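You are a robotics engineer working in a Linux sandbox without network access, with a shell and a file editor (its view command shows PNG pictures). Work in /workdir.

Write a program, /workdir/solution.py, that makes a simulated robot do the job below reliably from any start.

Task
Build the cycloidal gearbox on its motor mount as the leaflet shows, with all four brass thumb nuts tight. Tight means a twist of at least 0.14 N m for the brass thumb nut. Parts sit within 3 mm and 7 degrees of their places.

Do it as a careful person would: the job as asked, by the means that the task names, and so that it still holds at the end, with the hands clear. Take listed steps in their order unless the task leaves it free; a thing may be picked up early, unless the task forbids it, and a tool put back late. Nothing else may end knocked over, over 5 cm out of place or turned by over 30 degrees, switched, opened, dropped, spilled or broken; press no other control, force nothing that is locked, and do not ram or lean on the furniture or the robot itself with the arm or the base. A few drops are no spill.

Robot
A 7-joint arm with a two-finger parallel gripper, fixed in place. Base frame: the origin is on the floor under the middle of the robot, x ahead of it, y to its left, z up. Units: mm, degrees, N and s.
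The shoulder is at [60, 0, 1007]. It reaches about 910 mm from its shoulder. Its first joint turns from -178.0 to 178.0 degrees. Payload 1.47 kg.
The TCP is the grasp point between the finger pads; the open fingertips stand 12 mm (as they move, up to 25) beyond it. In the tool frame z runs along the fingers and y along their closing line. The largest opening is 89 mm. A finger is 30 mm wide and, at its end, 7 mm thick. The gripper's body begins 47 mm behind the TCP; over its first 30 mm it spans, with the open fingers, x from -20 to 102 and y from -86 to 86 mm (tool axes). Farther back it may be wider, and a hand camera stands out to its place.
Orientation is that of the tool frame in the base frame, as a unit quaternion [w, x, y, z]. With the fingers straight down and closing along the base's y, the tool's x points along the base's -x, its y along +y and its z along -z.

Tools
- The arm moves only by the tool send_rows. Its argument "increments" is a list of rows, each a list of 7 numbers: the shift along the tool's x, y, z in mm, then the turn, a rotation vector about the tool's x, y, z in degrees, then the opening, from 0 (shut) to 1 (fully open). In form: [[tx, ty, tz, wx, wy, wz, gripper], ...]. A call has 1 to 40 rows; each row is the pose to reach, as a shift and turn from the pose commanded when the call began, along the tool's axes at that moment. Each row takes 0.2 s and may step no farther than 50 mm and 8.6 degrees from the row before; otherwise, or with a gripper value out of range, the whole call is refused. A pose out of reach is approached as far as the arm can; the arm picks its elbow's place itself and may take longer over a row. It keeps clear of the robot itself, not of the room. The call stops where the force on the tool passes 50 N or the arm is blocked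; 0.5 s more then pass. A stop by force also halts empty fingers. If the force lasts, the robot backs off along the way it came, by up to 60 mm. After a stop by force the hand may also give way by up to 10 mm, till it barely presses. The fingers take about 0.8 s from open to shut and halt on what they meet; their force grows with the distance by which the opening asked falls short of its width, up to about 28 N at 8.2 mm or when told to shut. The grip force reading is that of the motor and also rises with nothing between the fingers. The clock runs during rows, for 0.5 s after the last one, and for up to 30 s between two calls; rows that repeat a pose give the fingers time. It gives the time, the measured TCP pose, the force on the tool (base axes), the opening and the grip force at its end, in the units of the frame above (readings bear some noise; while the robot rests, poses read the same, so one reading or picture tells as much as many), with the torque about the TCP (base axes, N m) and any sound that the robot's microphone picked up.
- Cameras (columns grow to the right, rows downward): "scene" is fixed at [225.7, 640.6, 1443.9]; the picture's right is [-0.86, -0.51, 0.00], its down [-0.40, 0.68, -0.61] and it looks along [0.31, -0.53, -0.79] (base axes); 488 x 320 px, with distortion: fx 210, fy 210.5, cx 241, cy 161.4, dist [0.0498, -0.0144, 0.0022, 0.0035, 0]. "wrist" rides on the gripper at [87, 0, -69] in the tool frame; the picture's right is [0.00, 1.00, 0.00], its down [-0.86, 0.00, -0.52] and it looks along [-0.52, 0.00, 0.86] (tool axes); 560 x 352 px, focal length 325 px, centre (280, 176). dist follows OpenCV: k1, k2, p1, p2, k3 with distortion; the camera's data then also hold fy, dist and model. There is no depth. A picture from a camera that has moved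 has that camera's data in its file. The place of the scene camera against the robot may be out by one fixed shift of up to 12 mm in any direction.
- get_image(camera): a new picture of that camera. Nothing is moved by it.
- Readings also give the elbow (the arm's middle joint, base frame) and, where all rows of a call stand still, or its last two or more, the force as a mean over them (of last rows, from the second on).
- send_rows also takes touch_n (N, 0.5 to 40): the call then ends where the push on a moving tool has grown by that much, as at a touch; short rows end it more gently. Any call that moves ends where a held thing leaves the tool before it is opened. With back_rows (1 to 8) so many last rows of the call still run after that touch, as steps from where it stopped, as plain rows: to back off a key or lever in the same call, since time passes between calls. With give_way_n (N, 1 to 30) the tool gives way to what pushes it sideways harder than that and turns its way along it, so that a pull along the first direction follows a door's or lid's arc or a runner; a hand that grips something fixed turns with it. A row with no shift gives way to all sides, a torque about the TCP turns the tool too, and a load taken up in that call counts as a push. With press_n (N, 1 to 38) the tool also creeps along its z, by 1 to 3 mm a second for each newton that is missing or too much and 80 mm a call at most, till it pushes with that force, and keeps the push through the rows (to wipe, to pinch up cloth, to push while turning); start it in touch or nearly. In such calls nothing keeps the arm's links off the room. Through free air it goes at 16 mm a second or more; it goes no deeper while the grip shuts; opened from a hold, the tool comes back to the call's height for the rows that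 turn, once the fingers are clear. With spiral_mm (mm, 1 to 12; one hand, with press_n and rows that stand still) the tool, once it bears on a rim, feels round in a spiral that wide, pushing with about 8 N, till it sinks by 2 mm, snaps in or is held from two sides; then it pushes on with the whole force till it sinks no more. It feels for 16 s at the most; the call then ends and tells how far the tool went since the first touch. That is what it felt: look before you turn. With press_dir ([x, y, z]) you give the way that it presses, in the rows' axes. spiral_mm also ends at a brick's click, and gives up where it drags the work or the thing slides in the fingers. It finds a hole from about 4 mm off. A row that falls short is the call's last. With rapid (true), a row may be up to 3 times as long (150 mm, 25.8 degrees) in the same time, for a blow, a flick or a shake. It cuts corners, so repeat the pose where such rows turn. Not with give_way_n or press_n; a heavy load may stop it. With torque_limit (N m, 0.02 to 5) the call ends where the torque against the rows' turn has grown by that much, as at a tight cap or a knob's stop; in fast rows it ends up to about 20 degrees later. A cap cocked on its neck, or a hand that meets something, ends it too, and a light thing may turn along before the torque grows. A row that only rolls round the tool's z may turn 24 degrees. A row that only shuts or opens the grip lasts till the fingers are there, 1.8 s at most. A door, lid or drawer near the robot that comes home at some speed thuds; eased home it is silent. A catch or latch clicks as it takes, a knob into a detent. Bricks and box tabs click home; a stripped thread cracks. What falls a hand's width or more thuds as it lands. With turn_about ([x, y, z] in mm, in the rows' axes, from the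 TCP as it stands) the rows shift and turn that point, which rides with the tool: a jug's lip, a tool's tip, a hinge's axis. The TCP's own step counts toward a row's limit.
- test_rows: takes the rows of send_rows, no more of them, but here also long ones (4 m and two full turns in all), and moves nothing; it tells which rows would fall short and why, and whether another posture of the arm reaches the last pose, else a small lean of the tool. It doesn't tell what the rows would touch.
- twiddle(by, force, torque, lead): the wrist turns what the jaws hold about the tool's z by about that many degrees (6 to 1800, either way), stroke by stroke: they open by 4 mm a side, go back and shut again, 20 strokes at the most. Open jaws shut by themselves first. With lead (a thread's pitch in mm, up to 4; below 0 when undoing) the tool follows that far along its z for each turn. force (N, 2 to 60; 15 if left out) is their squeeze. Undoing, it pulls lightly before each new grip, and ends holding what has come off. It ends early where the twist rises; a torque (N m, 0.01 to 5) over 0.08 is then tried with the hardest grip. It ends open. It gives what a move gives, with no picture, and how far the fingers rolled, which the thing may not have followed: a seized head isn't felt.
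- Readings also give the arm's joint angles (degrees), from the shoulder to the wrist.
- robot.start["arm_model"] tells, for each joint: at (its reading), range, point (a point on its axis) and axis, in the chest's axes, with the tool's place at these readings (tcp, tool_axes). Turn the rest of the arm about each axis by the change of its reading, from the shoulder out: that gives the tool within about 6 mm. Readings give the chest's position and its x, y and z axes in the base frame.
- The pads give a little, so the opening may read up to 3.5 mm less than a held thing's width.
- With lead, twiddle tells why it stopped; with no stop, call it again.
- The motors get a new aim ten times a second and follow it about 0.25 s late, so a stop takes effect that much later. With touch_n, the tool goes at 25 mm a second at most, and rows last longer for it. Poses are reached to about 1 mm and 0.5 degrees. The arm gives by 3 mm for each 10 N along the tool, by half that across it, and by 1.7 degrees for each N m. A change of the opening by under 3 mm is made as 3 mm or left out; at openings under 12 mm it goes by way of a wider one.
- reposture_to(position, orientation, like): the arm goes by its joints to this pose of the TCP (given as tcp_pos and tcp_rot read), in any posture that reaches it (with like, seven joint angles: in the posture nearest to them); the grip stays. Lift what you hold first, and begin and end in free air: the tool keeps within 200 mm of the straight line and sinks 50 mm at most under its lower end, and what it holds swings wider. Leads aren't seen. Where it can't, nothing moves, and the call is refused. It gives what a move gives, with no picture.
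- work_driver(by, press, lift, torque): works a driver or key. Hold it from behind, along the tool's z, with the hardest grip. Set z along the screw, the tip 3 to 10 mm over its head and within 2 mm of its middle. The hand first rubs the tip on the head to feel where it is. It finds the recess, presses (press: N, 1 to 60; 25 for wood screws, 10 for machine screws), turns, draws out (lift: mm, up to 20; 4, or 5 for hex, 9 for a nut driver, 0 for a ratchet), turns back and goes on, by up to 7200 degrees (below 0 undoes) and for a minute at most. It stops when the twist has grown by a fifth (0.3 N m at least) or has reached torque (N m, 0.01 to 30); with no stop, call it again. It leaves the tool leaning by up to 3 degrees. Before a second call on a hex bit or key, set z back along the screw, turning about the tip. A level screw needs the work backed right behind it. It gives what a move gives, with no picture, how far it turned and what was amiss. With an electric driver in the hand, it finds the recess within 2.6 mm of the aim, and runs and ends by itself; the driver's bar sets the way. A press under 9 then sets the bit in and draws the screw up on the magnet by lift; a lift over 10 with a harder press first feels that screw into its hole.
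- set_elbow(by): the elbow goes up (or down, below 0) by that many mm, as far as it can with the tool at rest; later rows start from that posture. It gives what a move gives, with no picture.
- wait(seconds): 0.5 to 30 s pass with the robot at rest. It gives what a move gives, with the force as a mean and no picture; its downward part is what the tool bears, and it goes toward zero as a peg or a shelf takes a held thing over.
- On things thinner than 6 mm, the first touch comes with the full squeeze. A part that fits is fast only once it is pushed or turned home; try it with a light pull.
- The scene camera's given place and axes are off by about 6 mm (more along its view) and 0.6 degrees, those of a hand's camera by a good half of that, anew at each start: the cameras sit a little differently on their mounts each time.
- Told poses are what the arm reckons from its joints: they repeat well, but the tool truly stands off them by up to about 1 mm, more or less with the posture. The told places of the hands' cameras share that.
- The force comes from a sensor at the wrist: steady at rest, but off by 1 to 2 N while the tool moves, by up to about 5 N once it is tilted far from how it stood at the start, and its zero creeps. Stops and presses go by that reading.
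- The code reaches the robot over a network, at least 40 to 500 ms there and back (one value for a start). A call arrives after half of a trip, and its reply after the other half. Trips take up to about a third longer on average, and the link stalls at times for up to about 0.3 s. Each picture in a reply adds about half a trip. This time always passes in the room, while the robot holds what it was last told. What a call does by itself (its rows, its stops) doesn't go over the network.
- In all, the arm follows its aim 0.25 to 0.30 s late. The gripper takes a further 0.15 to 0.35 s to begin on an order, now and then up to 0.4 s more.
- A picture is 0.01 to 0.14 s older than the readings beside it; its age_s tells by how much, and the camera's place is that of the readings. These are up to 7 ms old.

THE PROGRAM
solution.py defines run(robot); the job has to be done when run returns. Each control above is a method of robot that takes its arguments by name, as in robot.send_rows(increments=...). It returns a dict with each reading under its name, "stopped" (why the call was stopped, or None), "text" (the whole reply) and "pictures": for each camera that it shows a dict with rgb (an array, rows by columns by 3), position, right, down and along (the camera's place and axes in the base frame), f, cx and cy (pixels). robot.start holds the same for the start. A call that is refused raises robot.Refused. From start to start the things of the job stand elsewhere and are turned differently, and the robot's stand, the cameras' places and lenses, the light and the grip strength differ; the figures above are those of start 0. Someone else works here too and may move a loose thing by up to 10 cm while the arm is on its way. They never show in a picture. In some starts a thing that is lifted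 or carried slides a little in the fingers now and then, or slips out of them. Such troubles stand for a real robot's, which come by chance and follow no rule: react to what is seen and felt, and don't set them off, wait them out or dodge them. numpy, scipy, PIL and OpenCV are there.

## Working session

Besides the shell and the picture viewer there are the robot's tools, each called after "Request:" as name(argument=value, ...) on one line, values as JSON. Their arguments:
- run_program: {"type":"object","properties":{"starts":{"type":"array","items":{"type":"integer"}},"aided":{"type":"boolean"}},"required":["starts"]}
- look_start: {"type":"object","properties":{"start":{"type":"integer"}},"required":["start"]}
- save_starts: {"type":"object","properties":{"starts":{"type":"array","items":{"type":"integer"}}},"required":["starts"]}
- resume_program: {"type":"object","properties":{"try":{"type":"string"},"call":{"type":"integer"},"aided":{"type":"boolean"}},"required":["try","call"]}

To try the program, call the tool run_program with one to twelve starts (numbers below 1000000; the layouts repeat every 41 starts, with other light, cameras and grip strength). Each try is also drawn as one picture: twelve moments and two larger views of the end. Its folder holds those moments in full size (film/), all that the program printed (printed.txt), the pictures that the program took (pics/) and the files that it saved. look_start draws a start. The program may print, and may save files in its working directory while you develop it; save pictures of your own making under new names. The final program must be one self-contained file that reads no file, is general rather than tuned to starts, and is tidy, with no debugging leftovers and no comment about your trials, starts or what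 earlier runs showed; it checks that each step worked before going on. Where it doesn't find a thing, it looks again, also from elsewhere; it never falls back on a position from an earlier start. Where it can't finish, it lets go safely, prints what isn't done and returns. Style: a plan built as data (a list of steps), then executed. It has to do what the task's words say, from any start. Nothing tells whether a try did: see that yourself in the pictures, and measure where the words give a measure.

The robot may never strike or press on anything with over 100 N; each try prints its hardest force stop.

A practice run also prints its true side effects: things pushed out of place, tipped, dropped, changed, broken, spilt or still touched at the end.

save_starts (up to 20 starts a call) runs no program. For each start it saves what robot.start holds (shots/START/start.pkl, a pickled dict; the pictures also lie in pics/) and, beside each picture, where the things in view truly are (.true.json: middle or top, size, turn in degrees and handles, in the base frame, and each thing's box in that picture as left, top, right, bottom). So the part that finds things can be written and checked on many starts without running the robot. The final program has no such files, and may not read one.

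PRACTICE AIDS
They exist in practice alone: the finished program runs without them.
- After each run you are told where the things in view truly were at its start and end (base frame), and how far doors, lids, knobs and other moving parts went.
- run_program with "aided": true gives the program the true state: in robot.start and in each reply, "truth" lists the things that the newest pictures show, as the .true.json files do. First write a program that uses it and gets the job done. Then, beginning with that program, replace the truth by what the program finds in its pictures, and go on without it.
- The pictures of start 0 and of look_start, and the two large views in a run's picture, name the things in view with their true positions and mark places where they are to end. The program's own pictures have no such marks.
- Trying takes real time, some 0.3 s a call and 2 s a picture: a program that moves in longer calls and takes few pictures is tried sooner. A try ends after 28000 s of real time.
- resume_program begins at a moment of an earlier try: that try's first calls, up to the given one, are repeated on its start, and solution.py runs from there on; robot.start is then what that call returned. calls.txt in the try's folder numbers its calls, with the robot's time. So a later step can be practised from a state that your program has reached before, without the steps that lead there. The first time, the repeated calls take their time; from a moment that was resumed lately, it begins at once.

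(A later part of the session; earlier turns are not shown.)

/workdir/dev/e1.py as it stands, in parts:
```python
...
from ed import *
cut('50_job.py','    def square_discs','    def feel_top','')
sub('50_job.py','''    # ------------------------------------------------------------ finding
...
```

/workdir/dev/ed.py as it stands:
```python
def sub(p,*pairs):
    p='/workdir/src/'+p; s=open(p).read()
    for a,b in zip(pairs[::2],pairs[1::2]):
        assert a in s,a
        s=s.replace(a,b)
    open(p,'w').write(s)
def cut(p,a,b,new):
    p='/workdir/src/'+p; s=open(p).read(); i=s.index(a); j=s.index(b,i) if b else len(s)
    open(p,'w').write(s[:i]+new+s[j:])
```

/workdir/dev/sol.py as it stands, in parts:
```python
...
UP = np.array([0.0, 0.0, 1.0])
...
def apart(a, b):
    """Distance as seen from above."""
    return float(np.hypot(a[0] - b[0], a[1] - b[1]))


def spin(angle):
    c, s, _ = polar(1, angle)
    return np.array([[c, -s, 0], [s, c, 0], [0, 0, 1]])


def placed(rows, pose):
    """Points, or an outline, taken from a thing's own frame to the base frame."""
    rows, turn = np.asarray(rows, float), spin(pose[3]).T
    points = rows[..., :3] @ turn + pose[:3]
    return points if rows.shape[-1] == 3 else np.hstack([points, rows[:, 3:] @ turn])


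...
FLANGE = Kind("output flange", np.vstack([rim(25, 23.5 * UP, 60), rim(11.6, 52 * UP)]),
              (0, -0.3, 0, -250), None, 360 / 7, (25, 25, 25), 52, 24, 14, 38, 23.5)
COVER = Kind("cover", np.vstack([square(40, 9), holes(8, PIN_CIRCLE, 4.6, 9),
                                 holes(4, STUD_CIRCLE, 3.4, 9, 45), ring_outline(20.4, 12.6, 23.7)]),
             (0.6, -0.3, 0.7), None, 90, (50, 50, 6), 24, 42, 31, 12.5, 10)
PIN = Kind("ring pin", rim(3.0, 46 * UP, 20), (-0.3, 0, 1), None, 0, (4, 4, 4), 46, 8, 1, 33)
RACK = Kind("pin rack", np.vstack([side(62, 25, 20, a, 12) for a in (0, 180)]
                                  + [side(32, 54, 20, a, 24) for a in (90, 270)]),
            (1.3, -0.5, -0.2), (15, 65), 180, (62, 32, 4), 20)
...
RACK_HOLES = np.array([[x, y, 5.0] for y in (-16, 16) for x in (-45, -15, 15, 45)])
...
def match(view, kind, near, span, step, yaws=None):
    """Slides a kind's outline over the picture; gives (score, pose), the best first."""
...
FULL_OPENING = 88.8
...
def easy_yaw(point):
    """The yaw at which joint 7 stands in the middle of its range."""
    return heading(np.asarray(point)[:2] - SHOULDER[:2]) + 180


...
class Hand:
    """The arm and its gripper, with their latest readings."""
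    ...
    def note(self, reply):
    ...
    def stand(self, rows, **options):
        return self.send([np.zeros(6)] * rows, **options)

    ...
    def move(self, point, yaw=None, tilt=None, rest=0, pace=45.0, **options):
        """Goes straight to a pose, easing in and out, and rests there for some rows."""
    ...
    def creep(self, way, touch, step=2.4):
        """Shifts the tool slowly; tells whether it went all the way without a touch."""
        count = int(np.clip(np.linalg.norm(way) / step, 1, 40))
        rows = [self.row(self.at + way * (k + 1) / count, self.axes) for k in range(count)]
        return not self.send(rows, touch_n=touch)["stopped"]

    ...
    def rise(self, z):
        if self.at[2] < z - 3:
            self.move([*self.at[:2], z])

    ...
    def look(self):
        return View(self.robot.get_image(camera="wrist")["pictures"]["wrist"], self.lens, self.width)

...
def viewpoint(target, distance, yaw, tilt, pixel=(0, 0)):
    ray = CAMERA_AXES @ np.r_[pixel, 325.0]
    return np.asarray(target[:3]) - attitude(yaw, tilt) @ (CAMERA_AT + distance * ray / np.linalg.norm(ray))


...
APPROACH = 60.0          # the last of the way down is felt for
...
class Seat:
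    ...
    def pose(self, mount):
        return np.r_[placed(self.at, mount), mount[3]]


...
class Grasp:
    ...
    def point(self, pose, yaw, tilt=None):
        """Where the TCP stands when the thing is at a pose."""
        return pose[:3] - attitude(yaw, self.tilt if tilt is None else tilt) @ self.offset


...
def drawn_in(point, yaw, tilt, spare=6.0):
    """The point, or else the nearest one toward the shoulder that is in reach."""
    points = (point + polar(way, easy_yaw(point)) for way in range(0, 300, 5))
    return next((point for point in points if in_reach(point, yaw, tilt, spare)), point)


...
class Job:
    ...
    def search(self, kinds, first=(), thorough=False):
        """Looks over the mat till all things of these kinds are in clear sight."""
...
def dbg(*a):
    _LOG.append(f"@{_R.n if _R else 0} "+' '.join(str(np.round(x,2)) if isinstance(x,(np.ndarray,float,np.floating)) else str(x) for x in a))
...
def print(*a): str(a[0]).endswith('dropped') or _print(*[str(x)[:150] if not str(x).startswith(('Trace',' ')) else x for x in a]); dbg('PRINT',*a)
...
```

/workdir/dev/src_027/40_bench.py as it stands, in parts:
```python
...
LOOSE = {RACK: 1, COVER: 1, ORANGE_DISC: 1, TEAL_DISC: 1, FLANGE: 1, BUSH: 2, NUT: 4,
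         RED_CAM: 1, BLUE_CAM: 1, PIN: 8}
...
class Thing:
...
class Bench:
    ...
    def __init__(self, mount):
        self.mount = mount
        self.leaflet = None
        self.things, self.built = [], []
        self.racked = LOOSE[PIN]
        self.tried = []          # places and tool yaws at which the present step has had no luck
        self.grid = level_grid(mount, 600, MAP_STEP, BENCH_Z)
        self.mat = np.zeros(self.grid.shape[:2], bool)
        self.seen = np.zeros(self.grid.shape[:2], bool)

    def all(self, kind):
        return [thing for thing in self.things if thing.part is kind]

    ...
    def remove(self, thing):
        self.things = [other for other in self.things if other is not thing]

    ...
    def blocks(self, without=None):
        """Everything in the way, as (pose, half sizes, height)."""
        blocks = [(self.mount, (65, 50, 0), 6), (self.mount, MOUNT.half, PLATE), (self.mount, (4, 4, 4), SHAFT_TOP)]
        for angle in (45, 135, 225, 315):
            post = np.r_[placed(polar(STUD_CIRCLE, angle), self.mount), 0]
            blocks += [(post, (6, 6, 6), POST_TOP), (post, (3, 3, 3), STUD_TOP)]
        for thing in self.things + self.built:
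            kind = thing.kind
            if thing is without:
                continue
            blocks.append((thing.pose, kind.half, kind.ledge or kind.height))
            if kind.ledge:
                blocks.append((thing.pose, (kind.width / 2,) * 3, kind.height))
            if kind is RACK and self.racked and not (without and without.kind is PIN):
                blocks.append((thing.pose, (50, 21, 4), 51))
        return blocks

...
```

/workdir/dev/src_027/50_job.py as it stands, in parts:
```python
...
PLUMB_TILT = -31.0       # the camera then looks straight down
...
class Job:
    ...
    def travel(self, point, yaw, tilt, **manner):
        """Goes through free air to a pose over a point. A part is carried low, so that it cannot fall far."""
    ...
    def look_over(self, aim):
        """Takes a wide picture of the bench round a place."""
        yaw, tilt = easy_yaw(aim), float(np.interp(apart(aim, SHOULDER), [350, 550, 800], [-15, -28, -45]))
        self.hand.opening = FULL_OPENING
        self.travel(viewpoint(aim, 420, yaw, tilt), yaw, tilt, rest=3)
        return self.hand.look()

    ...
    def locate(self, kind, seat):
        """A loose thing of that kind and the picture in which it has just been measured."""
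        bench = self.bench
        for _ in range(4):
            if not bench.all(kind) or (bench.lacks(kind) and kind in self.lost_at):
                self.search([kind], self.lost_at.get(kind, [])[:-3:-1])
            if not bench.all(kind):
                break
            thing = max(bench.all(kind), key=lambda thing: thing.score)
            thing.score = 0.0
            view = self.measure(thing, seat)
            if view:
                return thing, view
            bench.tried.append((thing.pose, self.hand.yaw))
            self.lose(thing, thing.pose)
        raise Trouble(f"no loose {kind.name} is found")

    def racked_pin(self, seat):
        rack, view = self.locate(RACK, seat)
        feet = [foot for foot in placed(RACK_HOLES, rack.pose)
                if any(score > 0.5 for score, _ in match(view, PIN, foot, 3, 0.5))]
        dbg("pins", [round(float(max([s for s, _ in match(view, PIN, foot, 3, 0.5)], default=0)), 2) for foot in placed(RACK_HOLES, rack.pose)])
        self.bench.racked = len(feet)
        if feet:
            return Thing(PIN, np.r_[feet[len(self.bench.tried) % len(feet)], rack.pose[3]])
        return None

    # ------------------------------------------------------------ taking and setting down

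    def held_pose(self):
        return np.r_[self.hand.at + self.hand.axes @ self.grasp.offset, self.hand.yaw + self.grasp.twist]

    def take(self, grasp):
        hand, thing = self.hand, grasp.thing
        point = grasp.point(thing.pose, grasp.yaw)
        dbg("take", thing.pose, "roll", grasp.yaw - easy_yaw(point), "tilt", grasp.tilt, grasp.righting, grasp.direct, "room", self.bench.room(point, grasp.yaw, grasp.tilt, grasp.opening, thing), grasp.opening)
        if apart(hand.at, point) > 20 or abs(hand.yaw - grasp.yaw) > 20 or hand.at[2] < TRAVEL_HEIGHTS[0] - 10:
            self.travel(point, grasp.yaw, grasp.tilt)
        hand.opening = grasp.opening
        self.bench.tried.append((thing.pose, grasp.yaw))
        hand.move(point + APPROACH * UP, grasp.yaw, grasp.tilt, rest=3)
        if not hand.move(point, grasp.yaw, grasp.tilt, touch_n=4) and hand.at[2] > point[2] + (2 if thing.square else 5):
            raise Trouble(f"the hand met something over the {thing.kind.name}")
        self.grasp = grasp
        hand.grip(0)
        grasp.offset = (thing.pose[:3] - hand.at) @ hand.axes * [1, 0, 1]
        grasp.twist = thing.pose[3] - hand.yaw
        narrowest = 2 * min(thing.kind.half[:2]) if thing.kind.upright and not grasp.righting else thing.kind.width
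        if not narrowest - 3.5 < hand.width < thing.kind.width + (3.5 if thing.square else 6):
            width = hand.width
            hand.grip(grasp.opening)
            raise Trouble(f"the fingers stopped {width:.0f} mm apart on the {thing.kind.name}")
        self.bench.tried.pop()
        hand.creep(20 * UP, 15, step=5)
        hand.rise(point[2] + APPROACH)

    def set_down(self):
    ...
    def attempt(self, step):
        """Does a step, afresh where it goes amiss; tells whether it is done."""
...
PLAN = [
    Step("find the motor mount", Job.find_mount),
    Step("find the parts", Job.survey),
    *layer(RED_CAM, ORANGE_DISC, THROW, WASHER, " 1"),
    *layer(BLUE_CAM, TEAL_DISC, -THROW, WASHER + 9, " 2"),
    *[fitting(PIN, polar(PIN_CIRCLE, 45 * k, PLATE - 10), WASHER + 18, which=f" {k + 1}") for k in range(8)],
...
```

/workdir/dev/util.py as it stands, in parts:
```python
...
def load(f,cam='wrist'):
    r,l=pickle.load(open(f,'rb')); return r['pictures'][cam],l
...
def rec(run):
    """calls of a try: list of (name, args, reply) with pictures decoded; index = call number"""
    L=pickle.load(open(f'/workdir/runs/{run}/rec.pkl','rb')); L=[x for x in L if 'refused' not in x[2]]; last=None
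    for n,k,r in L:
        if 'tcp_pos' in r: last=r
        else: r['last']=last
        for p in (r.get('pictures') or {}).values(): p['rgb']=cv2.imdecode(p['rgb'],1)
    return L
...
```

View /workdir/pics/a.png

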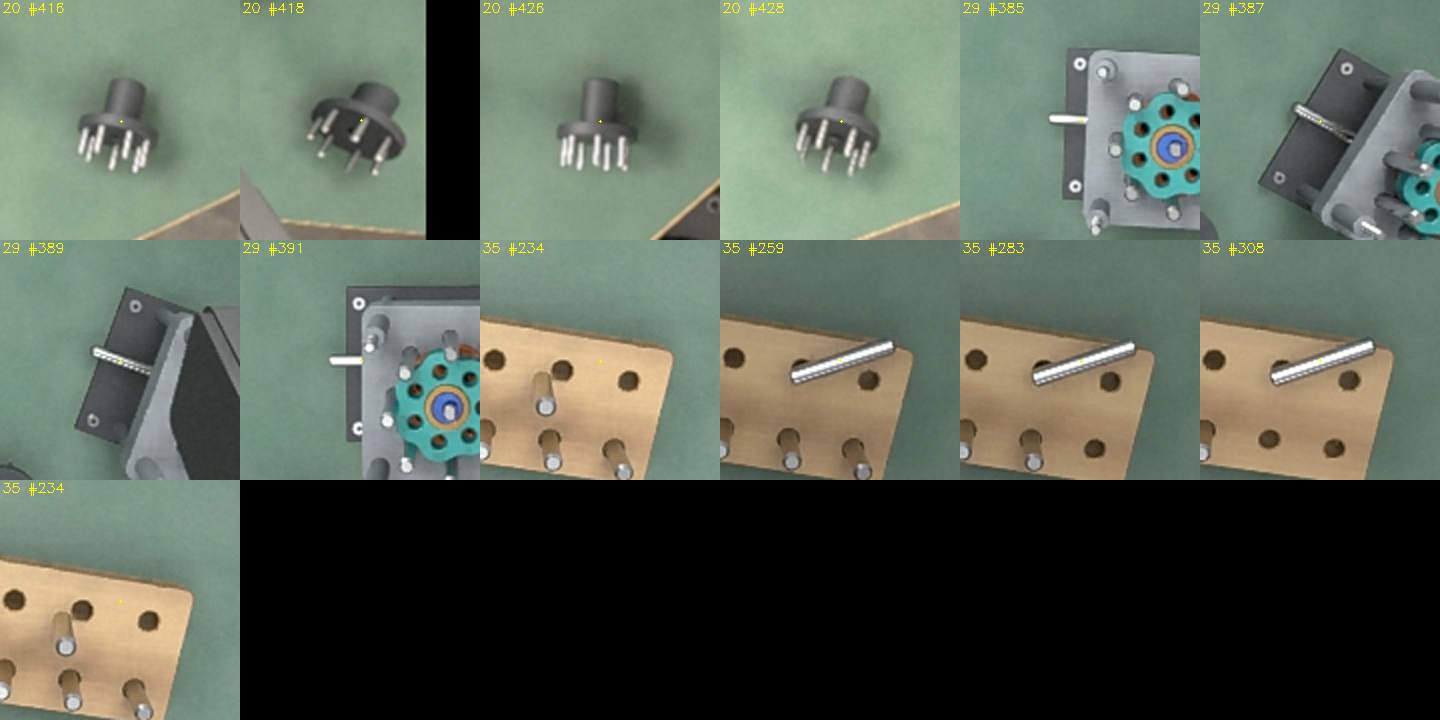

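```bash
cd /workdir && python3 - <<'E'
import sys; sys.path.insert(0,'dev')
from util import *
L=pickle.load(open('runs/027_start23/rec.pkl','rb'))
for n,k,r in L:
    if n=='twiddle' and r.get('n') in (568,569,570,571,580): print(r['n'],[l for l in r['text'].split('\n') if 'roll' in l or 'stroke' in l][:2])
import collections
c=collections.Counter()
for d in sorted(glob.glob('runs/027_*')):
    t=open(d+'/log.txt').read().split('--- step')
    c.update(s.count(' twid ') for s in t if ' twid ' in s)
print(c)
E
grep -h DROP runs/026_*/log.txt | cut -c1-130 | grep -v nut; cat dev/ed.py
```

```text
568 ['fingers rolled: 1080.0', 'strokes: 7']
569 ['fingers rolled: 1070.0', 'strokes: 7']
570 ['fingers rolled: 552.0', 'strokes: 7']
571 ['fingers rolled: 830.0', 'strokes: 8']
580 ['fingers rolled: 470.0', 'strokes: 7']
Counter({3: 33, 4: 2, 5: 1})
@48 DROP ring pin 0.0 [365.  494.8 863.1] -> [356, 505, 744]t90
@89 DROP ring pin 0.0 [448.  417.3 918.5] -> [408, 424, 806]t90 [356, 505, 744]t90
@136 DROP output flange 0.0 [329.  308.8 927.3] -> [323, 365, 761]t115
@229 DROP cover 0.0 [292.9 439.3 900.7] -> [257, 438, 757]t6
@48 DROP ring pin 0.0 [567.5 -63.4 863.7] -> [627, -20, 744]t90
@87 DROP ring pin 0.0 [558.7 -50.  864.1] -> [627, -20, 744]t90
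@131 DROP output flange 0.0 [ 366.8 -179.5  866.7] -> [364, -129, 761]t115
@361 DROP cover 0.0 [404.6  58.  901.9] -> [403, 57, 752]t0
@48 DROP ring pin 0.0 [320.8 510.8 863.4] -> 
@87 DROP ring pin 0.0 [303.5 518.9 863. ] -> 
@133 DROP output flange 0.0 [359.3 509.1 925.9] -> [368, 561, 766]t0
@180 DROP cover 0.0 [303.  387.3 907.7] -> [336, 250, 752]t180
@49 DROP ring pin 0.0 [542.2 357.1 887.3] -> 
@88 DROP ring pin 0.0 [548.3 381.  910. ] -> [559, 388, 804]t90
@130 DROP output flange 0.0 [522.1 380.1 927.2] -> [529, 350, 826]t126
@220 DROP cover 0.0 [521.2 379.4 900.2] -> [409, 480, 752]t180
@48 DROP ring pin 0.0 [582.1 393.7 903.2] -> [534, 445, 757]t48
@87 DROP ring pin 0.0 [519.9 485.  863.1] -> [532, 443, 757]t49 [467, 523, 764]t90
@151 DROP output flange 0.0 [531.3 390.2 928.4] -> [568, 303, 761]t114
@253 DROP cover 0.0 [593.1 378.1 899.3] -> [509, 355, 790]t65
def sub(p,*pairs):
    p='/workdir/src/'+p; s=open(p).read()
    for a,b in zip(pairs[::2],pairs[1::2]):
        assert a in s,a
        s=s.replace(a,b)
    open(p,'w').write(s)
def cut(p,a,b,new):
    p='/workdir/src/'+p; s=open(p).read(); i=s.index(a); j=s.index(b,i) if b else len(s)
    open(p,'w').write(s[:i]+new+s[j:])
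```

```bash
cd /workdir && python3 - <<'E'
import sys; sys.path.insert(0,'dev')
from ed import *
sub('40_bench.py',
"        self.racked = LOOSE[PIN]\n","        self.racked = list(RACK_HOLES)\n",
"""            if kind is RACK and self.racked and not (without and without.kind is PIN):
                blocks.append((thing.pose, (50, 21, 4), 51))
""","""            for foot in [placed(hole, thing.pose) for hole in self.racked if kind is RACK]:
                if not (without and without.kind is PIN and apart(without.pose, foot) < 5):
                    blocks.append((np.r_[foot, 0], PIN.half, PIN.height))
""")
cut('50_job.py',"        feet = [foot for foot in placed(RACK_HOLES","    # ------------------------------------------------------------ taking and setting down",
"""        racked = self.bench.racked = [hole for hole in RACK_HOLES if any(
            score > 0.5 for score, _ in match(view, PIN, placed(hole, rack.pose), 3, 0.5))]
        if racked:
            return Thing(PIN, np.r_[placed(racked[len(self.bench.tried) % len(racked)], rack.pose), rack.pose[3]])
        return None

""")
sub('50_job.py',"""        hand.creep(20 * UP, 15, step=5)
        hand.rise(point[2] + APPROACH)
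""","""        hand.creep(20 * UP, 15, step=5)
""","for _ in range(4):\n            stopped = self.hand.twiddle","for _ in range(7):\n            stopped = self.hand.twiddle")
E
cat > dev/t_data.py <<'E'

_S=dict(left=0,way=None,rng=None)
_send=Hand.send; _take=Job.take; _att0=Job.attempt; _offer=Job.offer
class _Dropped(Exception): pass
def _truth(h,kind):
    r=h.robot.get_image(camera='scene'); r2=h.robot.get_image(camera='wrist')
    return [t for t in (r.get('truth') or [])+(r2.get('truth') or []) if kind.name.split()[0] in t['name'] and kind.name.split()[-1] in t['name']]
def _a(job,step):
    _S['left']=DROPS.get(PLAN.index(step),0); _S['job']=job; h=job.hand
    try: return _att0(job,step)
    except _Dropped:
        th=job.grasp.thing; kind=th.kind; at=h.at; job.bench.remove(th); job.grasp=None
        try:
            job.look_over(np.r_[at[:2],740]); old=_S.setdefault('old',[])
            def known(t):
                c=np.array(t['centre'],float); b=job.bench
                P=[x.pose for x in b.things+b.built if x.kind is kind]+[placed(x,r.pose) for r in b.all(RACK) for x in RACK_HOLES if kind is PIN]
                return any(np.linalg.norm(c-o)<3 for o in old) or (t['tilt']<8 and any(apart(c,p)<5 for p in P))
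            T=sorted([t for t in _truth(h,kind) if not known(t)],key=lambda t:apart(t['centre'],at))
            dbg('DROP',kind.name,at,'mount',(at-job.bench.mount[:3])@spin(job.bench.mount[3]),'->',[(t['centre'],t['tilt'],((t['centre']-job.bench.mount[:3])@spin(job.bench.mount[3])).round()) for t in T[:1]])
            if T:
                c=np.array(T[0]['centre'],float); old.append(c); aim=c+np.r_[_S['rng'].uniform(-10,10,2),0]
                for roll,tilt in ((0,PLUMB_TILT),(-135,0),(-45,0),(45,0),(135,0)):
                    yaw=easy_yaw(aim)+roll; p=drawn_in(viewpoint(aim,260,yaw,tilt),yaw,tilt); p[2]=max(p[2],890)
                    job.travel(p,yaw,tilt); h.move(p,rest=3,touch_n=10); h.look()
                dbg('VIEWS')
                if kind in (COVER,FLANGE): job.bench.built.append(Thing(kind,np.r_[c[:2],740,0]))
        except (Trouble,job.robot.Refused) as e: dbg('ERR',e)
        return True
def _t(job,grasp):
    _take(job,grasp); _S['way']=None
    if _S['rng'] is None: _S['rng']=np.random.default_rng(int(job.bench.mount[0]*100)+SEED)
    if grasp.direct and _S['left']:
        _S['left']-=1; _S['way']=int(_S['rng'].uniform(0,17+apart(job.hand.at,job.bench.mount)/30))
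def _o(job,*a):
    if _S['way'] is not None: _S['way']=0; job.hand.stand(1)
    return _offer(job,*a)
def _s(h,rows,**o):
    if _S['way'] is not None and h.holding:
        if len(rows)>_S['way']:
            k=_S['way']; _S['way']=None; g=(h.width+6)/FULL_OPENING
            rows=(list(rows)+[rows[-1]]*5)[:k+5]
            h.note(h.robot.send_rows(increments=[[*map(float,r),g*(i>=k)] for i,r in enumerate(rows)])); h.width=0; h.stand(8)
            raise _Dropped()
        _S['way']-=len(rows)
    return _send(h,rows,**o)
Hand.send=_s; Job.take=_t; Job.attempt=_a; Job.offer=_o
SEED=0
DROPS={8:1,10:1,12:1,14:1,15:1,16:1,17:1,18:1,19:1,20:1}; SKIP=(21,); DUMP=range(1,22)
ATTEMPTS=3
def run(robot):
    job=Job(robot)
    for step in PLAN:
        if not job.attempt(step): print('FAILED',step.what)
E
./build.sh dev/t_data.py; python3 - <<'E'
import sys; sys.path.insert(0,'/workdir/dev')
from util import *
L=pickle.load(open('/workdir/runs/026_start7/rec.pkl','rb'))
T=[t for n,k,r in L for t in r.get('truth') or [] if 'ring pin' in t['name'] and t['tilt']>20]
print(T[0])
E
```

```text
{'name': 'steel ring pin', 'centre': [534.0, 445.0, 757.0], 'size': [8.0, 8.0, 46.0], 'yaw': -91.0, 'tilt': 48, 'foot_top_z': [738.0, 777.0]}
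```

Request:
run_program(starts=[1,4,5,8,9,11,13,14,15,16], aided=true)

```text
start 1: the program ran to its end; ended at 1207 s after 628 calls; force stops 0; side effects: none; picture: runs/028_start1/film.png
truly, at the start (base frame, mm): red cam middle [578.0, 241.0, 744.0], turned 102.0 degrees; bronze bush middle [234.0, 384.0, 744.0], turned -142.0 degrees; orange lobed disc middle [447.0, 98.0, 744.0], turned -130.0 degrees; blue cam middle [509.0, 454.0, 744.0], turned -85.0 degrees; bronze bush middle [534.0, 319.0, 744.0], turned -17.0 degrees; teal lobed disc middle [441.0, 247.0, 744.0], turned 65.0 degrees; dark output flange middle [328.0, 308.0, 766.0], turned 37.0 degrees; square gearbox cover middle [160.0, 466.0, 752.0], turned -150.0 degrees; brass thumb nut middle [469.0, 493.0, 747.0], turned -81.0 degrees; brass thumb nut middle [187.0, 572.0, 747.0], turned -105.0 degrees; brass thumb nut middle [399.0, 618.0, 747.0], turned -87.0 degrees; brass thumb nut middle [375.0, 575.0, 747.0], turned 5.0 degrees
truly, at the end (base frame, mm): orange lobed disc middle [416.0, 415.0, 806.0], turned -97.0 degrees; teal lobed disc middle [414.0, 416.0, 816.0], turned 86.0 degrees; steel ring pin middle [318.0, 494.0, 763.0], turned -131.0 degrees; steel ring pin middle [383.0, 415.0, 813.0], turned -80.0 degrees; steel ring pin middle [355.0, 455.0, 748.0], turned 36.0 degrees; steel ring pin middle [415.0, 447.0, 813.0], turned -91.0 degrees; steel ring pin middle [447.0, 415.0, 813.0], turned -90.0 degrees; steel ring pin middle [342.0, 519.0, 744.0], turned 153.0 degrees; dark output flange middle [410.0, 415.0, 834.0], turned 111.0 degrees; square gearbox cover middle [285.0, 446.0, 757.0], turned -138.0 degrees; brass thumb nut middle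 [485.0, 370.0, 747.0], turned -97.0 degrees; brass thumb nut middle [330.0, 527.0, 747.0], turned 75.0 degrees; brass thumb nut middle [399.0, 618.0, 747.0], turned -87.0 degrees; brass thumb nut middle [367.0, 535.0, 747.0], turned -11.0 degrees; gearbox leaflet middle [675.0, 526.0, 873.0], turned -36.0 degrees; wooden pin block middle [278.0, 577.0, 750.0], turned -49.0 degrees
fit red cam: the fingers stopped 7 mm apart on the red cam
real s 816 cpu 46

start 4: the program ran to its end; ended at 1589 s after 704 calls; force stops 0; side effects: none; picture: runs/028_start4/film.png
truly, at the start (base frame, mm): red cam middle [633.0, 228.0, 744.0], turned -29.0 degrees; bronze bush middle [622.0, 286.0, 744.0], turned -111.0 degrees; orange lobed disc middle [768.0, 283.0, 744.0], turned -144.0 degrees; blue cam middle [477.0, 62.0, 744.0], turned -65.0 degrees; bronze bush middle [567.0, 339.0, 744.0], turned 66.0 degrees; teal lobed disc middle [596.0, 420.0, 744.0], turned 77.0 degrees; steel ring pin middle [286.0, 580.0, 768.0], turned -58.0 degrees; steel ring pin middle [302.0, 554.0, 768.0], turned -58.0 degrees; steel ring pin middle [318.0, 529.0, 768.0], turned -58.0 degrees; steel ring pin middle [333.0, 503.0, 768.0], turned -58.0 degrees; steel ring pin middle [313.0, 597.0, 768.0], turned -58.0 degrees; steel ring pin middle [329.0, 571.0, 768.0], turned -58.0 degrees; steel ring pin middle [345.0, 546.0, 768.0], turned -58.0 degrees; steel ring pin middle [361.0, 520.0, 768.0], turned -58.0 degrees; dark output flange middle [601.0, 133.0, 766.0], turned 9.0 degrees; square gearbox cover middle [203.0, 466.0, 752.0], turned -61.0 degrees
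truly, at the end (base frame, mm): orange lobed disc middle [451.0, 379.0, 806.0], turned -91.0 degrees; teal lobed disc middle [449.0, 379.0, 815.0], turned 84.0 degrees; steel ring pin middle [362.0, 463.0, 763.0], turned -99.0 degrees; steel ring pin middle [418.0, 380.0, 813.0], turned -80.0 degrees; steel ring pin middle [441.0, 145.0, 744.0], turned -68.0 degrees; steel ring pin middle [408.0, 436.0, 749.0], turned 135.0 degrees; steel ring pin middle [486.0, 270.0, 744.0], turned -156.0 degrees; steel ring pin middle [542.0, 433.0, 744.0], turned -80.0 degrees; steel ring pin middle [482.0, 379.0, 813.0], turned -180.0 degrees; steel ring pin middle [374.0, 492.0, 755.0], turned 150.0 degrees; dark output flange middle [451.0, 379.0, 830.0], turned 60.0 degrees; square gearbox cover middle [299.0, 410.0, 752.0], turned -168.0 degrees; brass thumb nut middle [448.0, 506.0, 747.0], turned -118.0 degrees; brass thumb nut middle [338.0, 262.0, 747.0], turned 64.0 degrees; brass thumb nut middle [523.0, 514.0, 747.0], turned 149.0 degrees; wooden pin block middle [323.0, 550.0, 750.0], turned -58.0 degrees
fit ring pin 4: the ring pin stays 23 mm over its seat
fit ring pin 4: the hand met something over the ring pin
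fit ring pin 4: the ring pin stays 5 mm over its seat
FAILED fit ring pin 4
real s 1276 cpu 49

start 5: the program ran to its end; ended at 1292 s after 677 calls; force stops 0; side effects: none; picture: runs/028_start5/film.png
truly, at the start (base frame, mm): red cam middle [579.0, 436.0, 744.0], turned -163.0 degrees; bronze bush middle [696.0, 311.0, 744.0], turned -67.0 degrees; orange lobed disc middle [569.0, 331.0, 744.0], turned -112.0 degrees; blue cam middle [714.0, 431.0, 744.0], turned 108.0 degrees; bronze bush middle [715.0, 494.0, 744.0], turned -6.0 degrees; teal lobed disc middle [776.0, 335.0, 744.0], turned 62.0 degrees; steel ring pin middle [250.0, 632.0, 768.0], turned -34.0 degrees; steel ring pin middle [275.0, 615.0, 768.0], turned -34.0 degrees; steel ring pin middle [300.0, 598.0, 768.0], turned -34.0 degrees; steel ring pin middle [324.0, 581.0, 768.0], turned -34.0 degrees; steel ring pin middle [268.0, 658.0, 768.0], turned -34.0 degrees; steel ring pin middle [293.0, 641.0, 768.0], turned -34.0 degrees; steel ring pin middle [318.0, 624.0, 768.0], turned -34.0 degrees; steel ring pin middle [342.0, 607.0, 768.0], turned -34.0 degrees; dark output flange middle [522.0, 608.0, 766.0], turned -73.0 degrees; square gearbox cover middle [328.0, 428.0, 752.0], turned -74.0 degrees
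truly, at the end (base frame, mm): steel ring pin middle [250.0, 632.0, 768.0], turned -34.0 degrees; steel ring pin middle [495.0, 603.0, 744.0], turned 35.0 degrees; steel ring pin middle [429.0, 562.0, 744.0], turned 69.0 degrees; steel ring pin middle [379.0, 565.0, 744.0], turned 88.0 degrees; dark output flange middle [486.0, 486.0, 830.0], turned -98.0 degrees; square gearbox cover middle [486.0, 486.0, 840.0], turned -45.0 degrees; brass thumb nut middle [443.0, 421.0, 747.0], turned -31.0 degrees; brass thumb nut middle [386.0, 531.0, 747.0], turned 6.0 degrees; brass thumb nut middle [207.0, 515.0, 747.0], turned -81.0 degrees; brass thumb nut middle [547.0, 338.0, 747.0], turned 62.0 degrees; wooden pin block middle [296.0, 620.0, 750.0], turned -34.0 degrees; gearbox leaflet middle [630.0, 769.0, 873.0], turned -42.0 degrees
real s 848 cpu 45

start 8: the program ran to its end; ended at 1105 s after 610 calls; force stops 0; side effects: none; picture: runs/028_start8/film.png
truly, at the start (base frame, mm): red cam middle [252.0, 347.0, 744.0], turned -65.0 degrees; bronze bush middle [284.0, 284.0, 744.0], turned 146.0 degrees; orange lobed disc middle [475.0, 434.0, 744.0], turned 59.0 degrees; blue cam middle [475.0, 47.0, 744.0], turned -103.0 degrees; bronze bush middle [442.0, 278.0, 744.0], turned 145.0 degrees; teal lobed disc middle [566.0, 115.0, 744.0], turned 171.0 degrees; steel ring pin middle [278.0, 604.0, 768.0], turned -75.0 degrees; steel ring pin middle [286.0, 576.0, 768.0], turned -75.0 degrees; steel ring pin middle [293.0, 547.0, 768.0], turned -75.0 degrees; steel ring pin middle [301.0, 518.0, 768.0], turned -75.0 degrees; steel ring pin middle [309.0, 613.0, 768.0], turned -75.0 degrees; steel ring pin middle [317.0, 584.0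, 768.0], turned -75.0 degrees; steel ring pin middle [324.0, 555.0, 768.0], turned -75.0 degrees; steel ring pin middle [332.0, 526.0, 768.0], turned -75.0 degrees; dark output flange middle [516.0, 219.0, 766.0], turned -157.0 degrees; square gearbox cover middle [171.0, 411.0, 752.0], turned 49.0 degrees
truly, at the end (base frame, mm): orange lobed disc middle [380.0, 377.0, 806.0], turned 59.0 degrees; teal lobed disc middle [379.0, 381.0, 815.0], turned -174.0 degrees; steel ring pin middle [278.0, 604.0, 768.0], turned -80.0 degrees; steel ring pin middle [327.0, 444.0, 746.0], turned -73.0 degrees; steel ring pin middle [344.0, 471.0, 744.0], turned 4.0 degrees; steel ring pin middle [348.0, 380.0, 813.0], turned -75.0 degrees; steel ring pin middle [380.0, 412.0, 813.0], turned -10.0 degrees; steel ring pin middle [304.0, 599.0, 764.0], turned -154.0 degrees; steel ring pin middle [412.0, 380.0, 813.0], turned -90.0 degrees; steel ring pin middle [353.0, 472.0, 763.0], turned -135.0 degrees; dark output flange middle [380.0, 380.0, 830.0], turned -147.0 degrees; square gearbox cover middle [257.0, 392.0, 760.0], turned 46.0 degrees; brass thumb nut middle [380.0, 436.0, 851.0], turned 117.0 degrees; brass thumb nut middle [870.0, 61.0, 749.0], turned -40.0 degrees; brass thumb nut middle [288.0, 361.0, 747.0], turned -134.0 degrees; brass thumb nut middle [329.0, 471.0, 750.0], turned -16.0 degrees
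real s 755 cpu 46

start 9: the program ran to its end; ended at 1096 s after 562 calls; force stops 0; side effects: none; picture: runs/028_start9/film.png
truly, at the start (base frame, mm): red cam middle [609.0, 353.0, 744.0], turned -11.0 degrees; bronze bush middle [436.0, 146.0, 744.0], turned -32.0 degrees; orange lobed disc middle [704.0, 173.0, 744.0], turned -179.0 degrees; blue cam middle [526.0, 218.0, 744.0], turned 174.0 degrees; bronze bush middle [484.0, 109.0, 744.0], turned -40.0 degrees; teal lobed disc middle [521.0, 17.0, 744.0], turned -41.0 degrees; steel ring pin middle [317.0, 501.0, 768.0], turned -21.0 degrees; steel ring pin middle [345.0, 491.0, 768.0], turned -21.0 degrees; steel ring pin middle [373.0, 480.0, 768.0], turned -21.0 degrees; steel ring pin middle [401.0, 469.0, 768.0], turned -21.0 degrees; steel ring pin middle [328.0, 531.0, 768.0], turned -21.0 degrees; steel ring pin middle [356.0, 520.0, 768.0], turned -21.0 degrees; steel ring pin middle [384.0, 510.0, 768.0], turned -21.0 degrees; steel ring pin middle [412.0, 499.0, 768.0], turned -21.0 degrees; dark output flange middle [648.0, 242.0, 766.0], turned -50.0 degrees; square gearbox cover middle [359.0, 286.0, 752.0], turned 158.0 degrees
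truly, at the end (base frame, mm): orange lobed disc middle [487.0, 344.0, 806.0], turned -97.0 degrees; blue cam middle [484.0, 346.0, 815.0], turned -45.0 degrees; bronze bush middle [485.0, 346.0, 815.0], turned 0.0 degrees; teal lobed disc middle [484.0, 347.0, 815.0], turned -21.0 degrees; steel ring pin middle [316.0, 501.0, 768.0], turned -25.0 degrees; steel ring pin middle [437.0, 390.0, 749.0], turned -124.0 degrees; steel ring pin middle [454.0, 344.0, 813.0], turned -9.0 degrees; steel ring pin middle [415.0, 412.0, 744.0], turned -53.0 degrees; steel ring pin middle [486.0, 377.0, 813.0], turned -81.0 degrees; steel ring pin middle [463.0, 415.0, 768.0], turned 42.0 degrees; steel ring pin middle [518.0, 344.0, 813.0], turned -4.0 degrees; steel ring pin middle [443.0, 440.0, 763.0], turned 35.0 degrees; dark output flange middle [613.0, 243.0, 761.0], turned 131.0 degrees; square gearbox cover middle [357.0, 286.0, 752.0], turned 155.0 degrees; brass thumb nut middle [429.0, 344.0, 851.0], turned -154.0 degrees; brass thumb nut middle [282.0, 350.0, 747.0], turned 24.0 degrees
real s 752 cpu 43

start 11: the program ran to its end; ended at 1266 s after 604 calls; force stops 0; side effects: none; picture: runs/028_start11/film.png
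truly, at the start (base frame, mm): red cam middle [207.0, 305.0, 744.0], turned 117.0 degrees; bronze bush middle [640.0, 111.0, 744.0], turned -108.0 degrees; orange lobed disc middle [550.0, 86.0, 744.0], turned 61.0 degrees; blue cam middle [287.0, 352.0, 744.0], turned -83.0 degrees; bronze bush middle [403.0, 242.0, 744.0], turned 5.0 degrees; teal lobed disc middle [485.0, 202.0, 744.0], turned -166.0 degrees; steel ring pin middle [288.0, 581.0, 768.0], turned -65.0 degrees; steel ring pin middle [300.0, 554.0, 768.0], turned -65.0 degrees; steel ring pin middle [313.0, 526.0, 768.0], turned -65.0 degrees; steel ring pin middle [325.0, 499.0, 768.0], turned -65.0 degrees; steel ring pin middle [317.0, 594.0, 768.0], turned -65.0 degrees; steel ring pin middle [329.0, 567.0, 768.0], turned -65.0 degrees; steel ring pin middle [342.0, 540.0, 768.0], turned -65.0 degrees; steel ring pin middle [354.0, 512.0, 768.0], turned -65.0 degrees; dark output flange middle [571.0, 322.0, 766.0], turned 101.0 degrees; square gearbox cover middle [197.0, 473.0, 752.0], turned -155.0 degrees
truly, at the end (base frame, mm): bronze bush middle [414.0, 346.0, 815.0], turned -73.0 degrees; orange lobed disc middle [417.0, 343.0, 806.0], turned 110.0 degrees; blue cam middle [414.0, 346.0, 815.0], turned -45.0 degrees; teal lobed disc middle [414.0, 347.0, 815.0], turned -122.0 degrees; steel ring pin middle [392.0, 432.0, 744.0], turned 119.0 degrees; steel ring pin middle [338.0, 420.0, 744.0], turned 153.0 degrees; steel ring pin middle [383.0, 344.0, 813.0], turned -81.0 degrees; steel ring pin middle [443.0, 445.0, 744.0], turned -162.0 degrees; steel ring pin middle [415.0, 376.0, 813.0], turned -9.0 degrees; steel ring pin middle [368.0, 491.0, 763.0], turned -124.0 degrees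; steel ring pin middle [447.0, 345.0, 813.0], turned 180.0 degrees; steel ring pin middle [401.0, 466.0, 744.0], turned -24.0 degrees; dark output flange middle [570.0, 324.0, 766.0], turned 83.0 degrees; square gearbox cover middle [343.0, 418.0, 760.0], turned 113.0 degrees; brass thumb nut middle [225.0, 248.0, 747.0], turned 45.0 degrees; brass thumb nut middle [444.0, 373.0, 807.0], turned -140.0 degrees
real s 839 cpu 46

start 13: the program ran to its end; ended at 1358 s after 710 calls; force stops 0; side effects: none; picture: runs/028_start13/film.png
truly, at the start (base frame, mm): red cam middle [772.0, -121.0, 744.0], turned 166.0 degrees; bronze bush middle [570.0, -96.0, 744.0], turned 70.0 degrees; orange lobed disc middle [448.0, -263.0, 744.0], turned 89.0 degrees; blue cam middle [539.0, -231.0, 744.0], turned -113.0 degrees; bronze bush middle [764.0, -387.0, 744.0], turned -35.0 degrees; teal lobed disc middle [512.0, -504.0, 744.0], turned 91.0 degrees; steel ring pin middle [620.0, 140.0, 768.0], turned -81.0 degrees; steel ring pin middle [624.0, 111.0, 768.0], turned -81.0 degrees; steel ring pin middle [629.0, 81.0, 768.0], turned -81.0 degrees; steel ring pin middle [634.0, 51.0, 768.0], turned -81.0 degrees; steel ring pin middle [652.0, 145.0, 768.0], turned -81.0 degrees; steel ring pin middle [656.0, 116.0, 768.0], turned -81.0 degrees; steel ring pin middle [661.0, 86.0, 768.0], turned -81.0 degrees; steel ring pin middle [665.0, 56.0, 768.0], turned -81.0 degrees; dark output flange middle [555.0, -397.0, 766.0], turned 152.0 degrees; square gearbox cover middle [465.0, -118.0, 752.0], turned -35.0 degrees
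truly, at the end (base frame, mm): orange lobed disc middle [638.0, -152.0, 806.0], turned 114.0 degrees; teal lobed disc middle [638.0, -149.0, 815.0], turned 140.0 degrees; steel ring pin middle [616.0, -87.0, 749.0], turned 173.0 degrees; steel ring pin middle [604.0, 26.0, 744.0], turned -116.0 degrees; steel ring pin middle [615.0, -127.0, 813.0], turned -43.0 degrees; steel ring pin middle [607.0, 12.0, 744.0], turned 75.0 degrees; steel ring pin middle [660.0, -127.0, 813.0], turned -145.0 degrees; steel ring pin middle [660.0, -34.0, 756.0], turned 156.0 degrees; steel ring pin middle [654.0, -22.0, 763.0], turned -26.0 degrees; dark output flange middle [637.0, -150.0, 830.0], turned 165.0 degrees; square gearbox cover middle [539.0, -130.0, 779.0], turned 0.0 degrees; brass thumb nut middle [597.0, -110.0, 851.0], turned -74.0 degrees; brass thumb nut middle [650.0, -42.0, 747.0], turned 91.0 degrees; brass thumb nut middle [491.0, 33.0, 747.0], turned -78.0 degrees; brass thumb nut middle [566.0, -74.0, 747.0], turned 23.0 degrees; wooden pin block middle [642.0, 98.0, 750.0], turned -82.0 degrees
real s 896 cpu 55

start 14: the program ran to its end; ended at 1216 s after 573 calls; force stops 0; side effects: none; picture: runs/028_start14/film.png
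truly, at the start (base frame, mm): red cam middle [687.0, 259.0, 744.0], turned -140.0 degrees; bronze bush middle [707.0, 116.0, 744.0], turned 166.0 degrees; orange lobed disc middle [465.0, 105.0, 744.0], turned 16.0 degrees; blue cam middle [160.0, 316.0, 744.0], turned -72.0 degrees; bronze bush middle [406.0, 200.0, 744.0], turned -52.0 degrees; teal lobed disc middle [617.0, 285.0, 744.0], turned -8.0 degrees; steel ring pin middle [412.0, 465.0, 768.0], turned -35.0 degrees; steel ring pin middle [431.0, 491.0, 768.0], turned -35.0 degrees; dark output flange middle [596.0, 174.0, 766.0], turned -146.0 degrees; square gearbox cover middle [301.0, 397.0, 752.0], turned -165.0 degrees; brass thumb nut middle [232.0, 525.0, 747.0], turned 106.0 degrees; brass thumb nut middle [285.0, 184.0, 747.0], turned -20.0 degrees; brass thumb nut middle [154.0, 390.0, 747.0], turned -39.0 degrees; brass thumb nut middle [357.0, 227.0, 747.0], turned -82.0 degrees
truly, at the end (base frame, mm): bronze bush middle [449.0, 310.0, 815.0], turned -161.0 degrees; orange lobed disc middle [451.0, 307.0, 806.0], turned 57.0 degrees; blue cam middle [449.0, 310.0, 815.0], turned -45.0 degrees; teal lobed disc middle [448.0, 310.0, 815.0], turned 31.0 degrees; steel ring pin middle [423.0, 407.0, 763.0], turned -85.0 degrees; steel ring pin middle [436.0, 439.0, 783.0], turned -12.0 degrees; steel ring pin middle [418.0, 309.0, 813.0], turned -170.0 degrees; steel ring pin middle [379.0, 364.0, 744.0], turned -7.0 degrees; steel ring pin middle [450.0, 341.0, 813.0], turned -90.0 degrees; steel ring pin middle [476.0, 371.0, 744.0], turned 69.0 degrees; steel ring pin middle [482.0, 309.0, 813.0], turned -4.0 degrees; steel ring pin middle [466.0, 277.0, 804.0], turned -73.0 degrees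; dark output flange middle [578.0, 178.0, 761.0], turned -137.0 degrees; square gearbox cover middle [330.0, 399.0, 752.0], turned -50.0 degrees; brass thumb nut middle [352.0, 438.0, 771.0], turned 16.0 degrees; brass thumb nut middle [285.0, 184.0, 747.0], turned -20.0 degrees
fit output flange: the fingers hold nothing
fit output flange: no loose output flange is found
fit output flange: no loose output flange is found
FAILED fit output flange
real s 764 cpu 47

start 15: the program ran to its end; ended at 1082 s after 586 calls; force stops 0; side effects: none; picture: runs/028_start15/film.png
truly, at the start (base frame, mm): red cam middle [367.0, 154.0, 744.0], turned -155.0 degrees; bronze bush middle [496.0, 351.0, 744.0], turned 122.0 degrees; orange lobed disc middle [495.0, 232.0, 744.0], turned 75.0 degrees; blue cam middle [422.0, 263.0, 744.0], turned -112.0 degrees; bronze bush middle [463.0, 103.0, 744.0], turned 129.0 degrees; teal lobed disc middle [559.0, 143.0, 744.0], turned -51.0 degrees; steel ring pin middle [259.0, 618.0, 768.0], turned -22.0 degrees; steel ring pin middle [287.0, 607.0, 768.0], turned -22.0 degrees; steel ring pin middle [315.0, 595.0, 768.0], turned -22.0 degrees; steel ring pin middle [342.0, 584.0, 768.0], turned -22.0 degrees; steel ring pin middle [271.0, 647.0, 768.0], turned -22.0 degrees; steel ring pin middle [299.0, 636.0, 768.0], turned -22.0 degrees; steel ring pin middle [326.0, 625.0, 768.0], turned -22.0 degrees; steel ring pin middle [354.0, 614.0, 768.0], turned -22.0 degrees; dark output flange middle [597.0, 358.0, 766.0], turned -56.0 degrees; square gearbox cover middle [176.0, 383.0, 752.0], turned -142.0 degrees
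truly, at the end (base frame, mm): steel ring pin middle [291.0, 491.0, 744.0], turned 46.0 degrees; steel ring pin middle [308.0, 503.0, 744.0], turned 7.0 degrees; steel ring pin middle [348.0, 380.0, 813.0], turned 80.0 degrees; steel ring pin middle [346.0, 524.0, 763.0], turned 88.0 degrees; steel ring pin middle [340.0, 547.0, 763.0], turned -108.0 degrees; dark output flange middle [512.0, 366.0, 766.0], turned -40.0 degrees; square gearbox cover middle [380.0, 380.0, 840.0], turned -135.0 degrees; brass thumb nut middle [425.0, 771.0, 747.0], turned 114.0 degrees; brass thumb nut middle [436.0, 380.0, 851.0], turned 105.0 degrees; brass thumb nut middle [331.0, 482.0, 747.0], turned -38.0 degrees; brass thumb nut middle [283.0, 414.0, 747.0], turned -169.0 degrees; wooden pin block middle [306.0, 616.0, 750.0], turned -22.0 degrees; gearbox leaflet middle [656.0, 550.0, 873.0], turned -44.0 degrees
screw on thumb nut 2: the fingers hold nothing
real s 698 cpu 46

start 16: the program ran to its end; ended at 1345 s after 657 calls; force stops 0; side effects: none; picture: runs/028_start16/film.png
truly, at the start (base frame, mm): red cam middle [603.0, -537.0, 744.0], turned -166.0 degrees; bronze bush middle [306.0, -298.0, 744.0], turned 97.0 degrees; orange lobed disc middle [589.0, -105.0, 744.0], turned -122.0 degrees; blue cam middle [652.0, -416.0, 744.0], turned 2.0 degrees; bronze bush middle [654.0, -342.0, 744.0], turned 140.0 degrees; teal lobed disc middle [347.0, -435.0, 744.0], turned 108.0 degrees; steel ring pin middle [556.0, 66.0, 768.0], turned -87.0 degrees; steel ring pin middle [559.0, 6.0, 768.0], turned -87.0 degrees; steel ring pin middle [561.0, -24.0, 768.0], turned -87.0 degrees; steel ring pin middle [588.0, 68.0, 768.0], turned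 -87.0 degrees; steel ring pin middle [590.0, 38.0, 768.0], turned -87.0 degrees; steel ring pin middle [591.0, 8.0, 768.0], turned -87.0 degrees; steel ring pin middle [593.0, -22.0, 768.0], turned -87.0 degrees; dark output flange middle [295.0, -153.0, 766.0], turned -111.0 degrees; square gearbox cover middle [399.0, -4.0, 752.0], turned 167.0 degrees; brass thumb nut middle [499.0, 102.0, 747.0], turned -129.0 degrees
truly, at the end (base frame, mm): orange lobed disc middle [487.0, -201.0, 806.0], turned -38.0 degrees; teal lobed disc middle [489.0, -198.0, 815.0], turned 142.0 degrees; steel ring pin middle [567.0, 55.0, 764.0], turned -23.0 degrees; steel ring pin middle [543.0, -56.0, 763.0], turned -1.0 degrees; steel ring pin middle [510.0, -222.0, 813.0], turned -54.0 degrees; steel ring pin middle [499.0, -85.0, 744.0], turned 126.0 degrees; dark output flange middle [485.0, -180.0, 847.0], turned -83.0 degrees; square gearbox cover middle [401.0, -4.0, 752.0], turned 170.0 degrees; brass thumb nut middle [470.0, -36.0, 747.0], turned -162.0 degrees; brass thumb nut middle [402.0, -174.0, 747.0], turned 5.0 degrees; brass thumb nut middle [456.0, -309.0, 747.0], turned 79.0 degrees; brass thumb nut middle [337.0, -215.0, 750.0], turned -32.0 degrees; wooden pin block middle [575.0, 22.0, 750.0], turned -87.0 degrees; gearbox leaflet middle [763.0, -89.0, 873.0], turned -93.0 degrees
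real s 883 cpu 46
```

```bash
cd /workdir && cat > dev/drops.py <<'E'
import sys,re,glob; sys.path.insert(0,'/workdir/dev')
import numpy as np
def drops(pref):
    out=[]
    for d in sorted(glob.glob(f'/workdir/runs/{pref}_*')):
        for l in open(d+'/log.txt'):
            if ' DROP ' in l:
                name=re.search(r'DROP ([a-z ]+) ',l)[1]; v=[float(x) for x in re.findall(r'-?\d+\.?\d*',l)]
                out.append(dict(run=d.split('/')[-1],n=int(v[0]),name=name,at=np.array(v[1:4]),rel=np.array(v[4:7]),c=np.array(v[7:10]),tilt=v[10] if len(v)>10 else None,crel=np.array(v[11:14])))
    return out
if __name__=='__main__':
    D=drops(sys.argv[1])
    for name in ('ring pin','output flange','cover','thumb nut'):
        print(name,'(R at drop, z tcp)->(moved, z, tilt, cheb from mount)')
        print('; '.join(f"{np.hypot(*d['rel'][:2]):.0f},{d['rel'][2]:.0f}>"+(f"{np.hypot(*(d['c']-d['at'])[:2]):.0f},z{d['crel'][2]:.0f},t{d['tilt']:.0f},m{np.abs(d['crel'][:2]).max():.0f}" if d['tilt'] is not None else '-') for d in sorted(D,key=lambda d:np.hypot(*d['rel'][:2])) if d['name']==name))
E
python3 dev/drops.py 028
```

```text
ring pin (R at drop, z tcp)->(moved, z, tilt, cheb from mount)
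13,172>87,z6,t97,m82; 22,179>65,z9,t90,m63; 27,180>52,z64,t90,m36; 27,178>43,z64,t90,m44; 30,178>133,z3,t90,m88; 30,180>94,z3,t90,m92; 31,179>66,z8,t90,m67; 31,179>121,z4,t90,m94; 32,171>66,z3,t90,m98; 32,176>6,z83,t90,m26; 32,176>38,z8,t78,m70; 32,170>38,z9,t77,m70; 32,180>19,z83,t0,m36; 32,177>64,z3,t90,m95; 33,179>61,z4,t90,m92; 33,156>12,z64,t90,m34; 36,172>57,z22,t0,m90; 38,179>46,z27,t0,m66; 48,178>19,z4,t90,m62; 93,163>1,z22,t0,m92; 93,164>2,z23,t0,m91; 94,182>49,z23,t0,m128; 94,123>10,z22,t0,m98; 95,114>7,z23,t0,m88; 96,107>1,z23,t0,m93; 96,109>0,z22,t0,m85; 97,180>2,z23,t0,m84; 98,115>57,z4,t90,m115; 110,106>20,z23,t0,m128; 112,108>2,z23,t0,m109; 116,105>15,z43,t0,m102; 116,177>21,z3,t90,m107; 122,108>2,z23,t0,m121; 124,108>4,z23,t0,m124; 126,104>32,z43,t0,m155; 127,179>9,z16,t54,m116; 132,107>41,z23,t0,m170; 137,109>17,z22,t0,m136; 138,179>2,z23,t0,m118; 140,104>61,z34,t45,m189; 144,132>29,z23,t0,m146; 151,172>3,z23,t0,m126; 154,172>2,z23,t0,m144; 157,172>1,z23,t0,m156; 159,171>-; 171,104>63,z24,t90,m209; 212,102>56,z24,t90,m255; 229,98>-; 231,99>-; 247,99>114,z3,t90,m132
output flange (R at drop, z tcp)->(moved, z, tilt, cheb from mount)
0,190>4,z94,t12,m4; 1,190>10,z106,t0,m9; 1,189>4,z94,t11,m4; 1,181>1,z89,t0,m1; 1,190>1,z90,t0,m0; 1,186>6,z94,t12,m5; 35,189>128,z20,t115,m162; 125,124>9,z26,t0,m103; 157,187>1,z25,t0,m125
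cover (R at drop, z tcp)->(moved, z, tilt, cheb from mount)
0,160>1,z100,t0,m1; 0,164>1,z99,t0,m1; 1,160>99,z39,t35,m97; 2,160>153,z12,t180,m129; 2,160>148,z12,t180,m148; 125,160>37,z19,t0,m102; 125,160>7,z20,t9,m95; 125,160>10,z17,t5,m114; 140,160>2,z11,t0,m133; 216,161>2,z12,t0,m196
thumb nut (R at drop, z tcp)->(moved, z, tilt, cheb from mount)
8,153>106,z7,t180,m109; 30,153>-; 30,152>118,z7,t180,m138; 37,151>179,z6,t180,m147; 50,153>-; 55,152>61,z6,t0,m77; 55,152>38,z66,t0,m40; 56,150>1,z111,t0,m40; 56,153>-; 56,147>2,z110,t0,m41; 56,153>539,z9,t46,m573; 57,148>-; 57,151>67,z7,t180,m107; 57,152>193,z10,t90,m150; 57,150>-; 57,147>1,z111,t0,m41; 58,147>2,z111,t0,m40; 61,151>-; 65,151>82,z7,t180,m76; 72,153>39,z6,t0,m103; 75,150>64,z7,t0,m119; 76,128>153,z9,t35,m180; 85,127>2,z7,t0,m81; 85,126>-; 88,127>76,z31,t180,m160; 103,153>55,z7,t0,m147; 129,153>3,z7,t0,m90; 134,153>-; 163,151>4,z7,t0,m164; 168,151>88,z10,t90,m100
```

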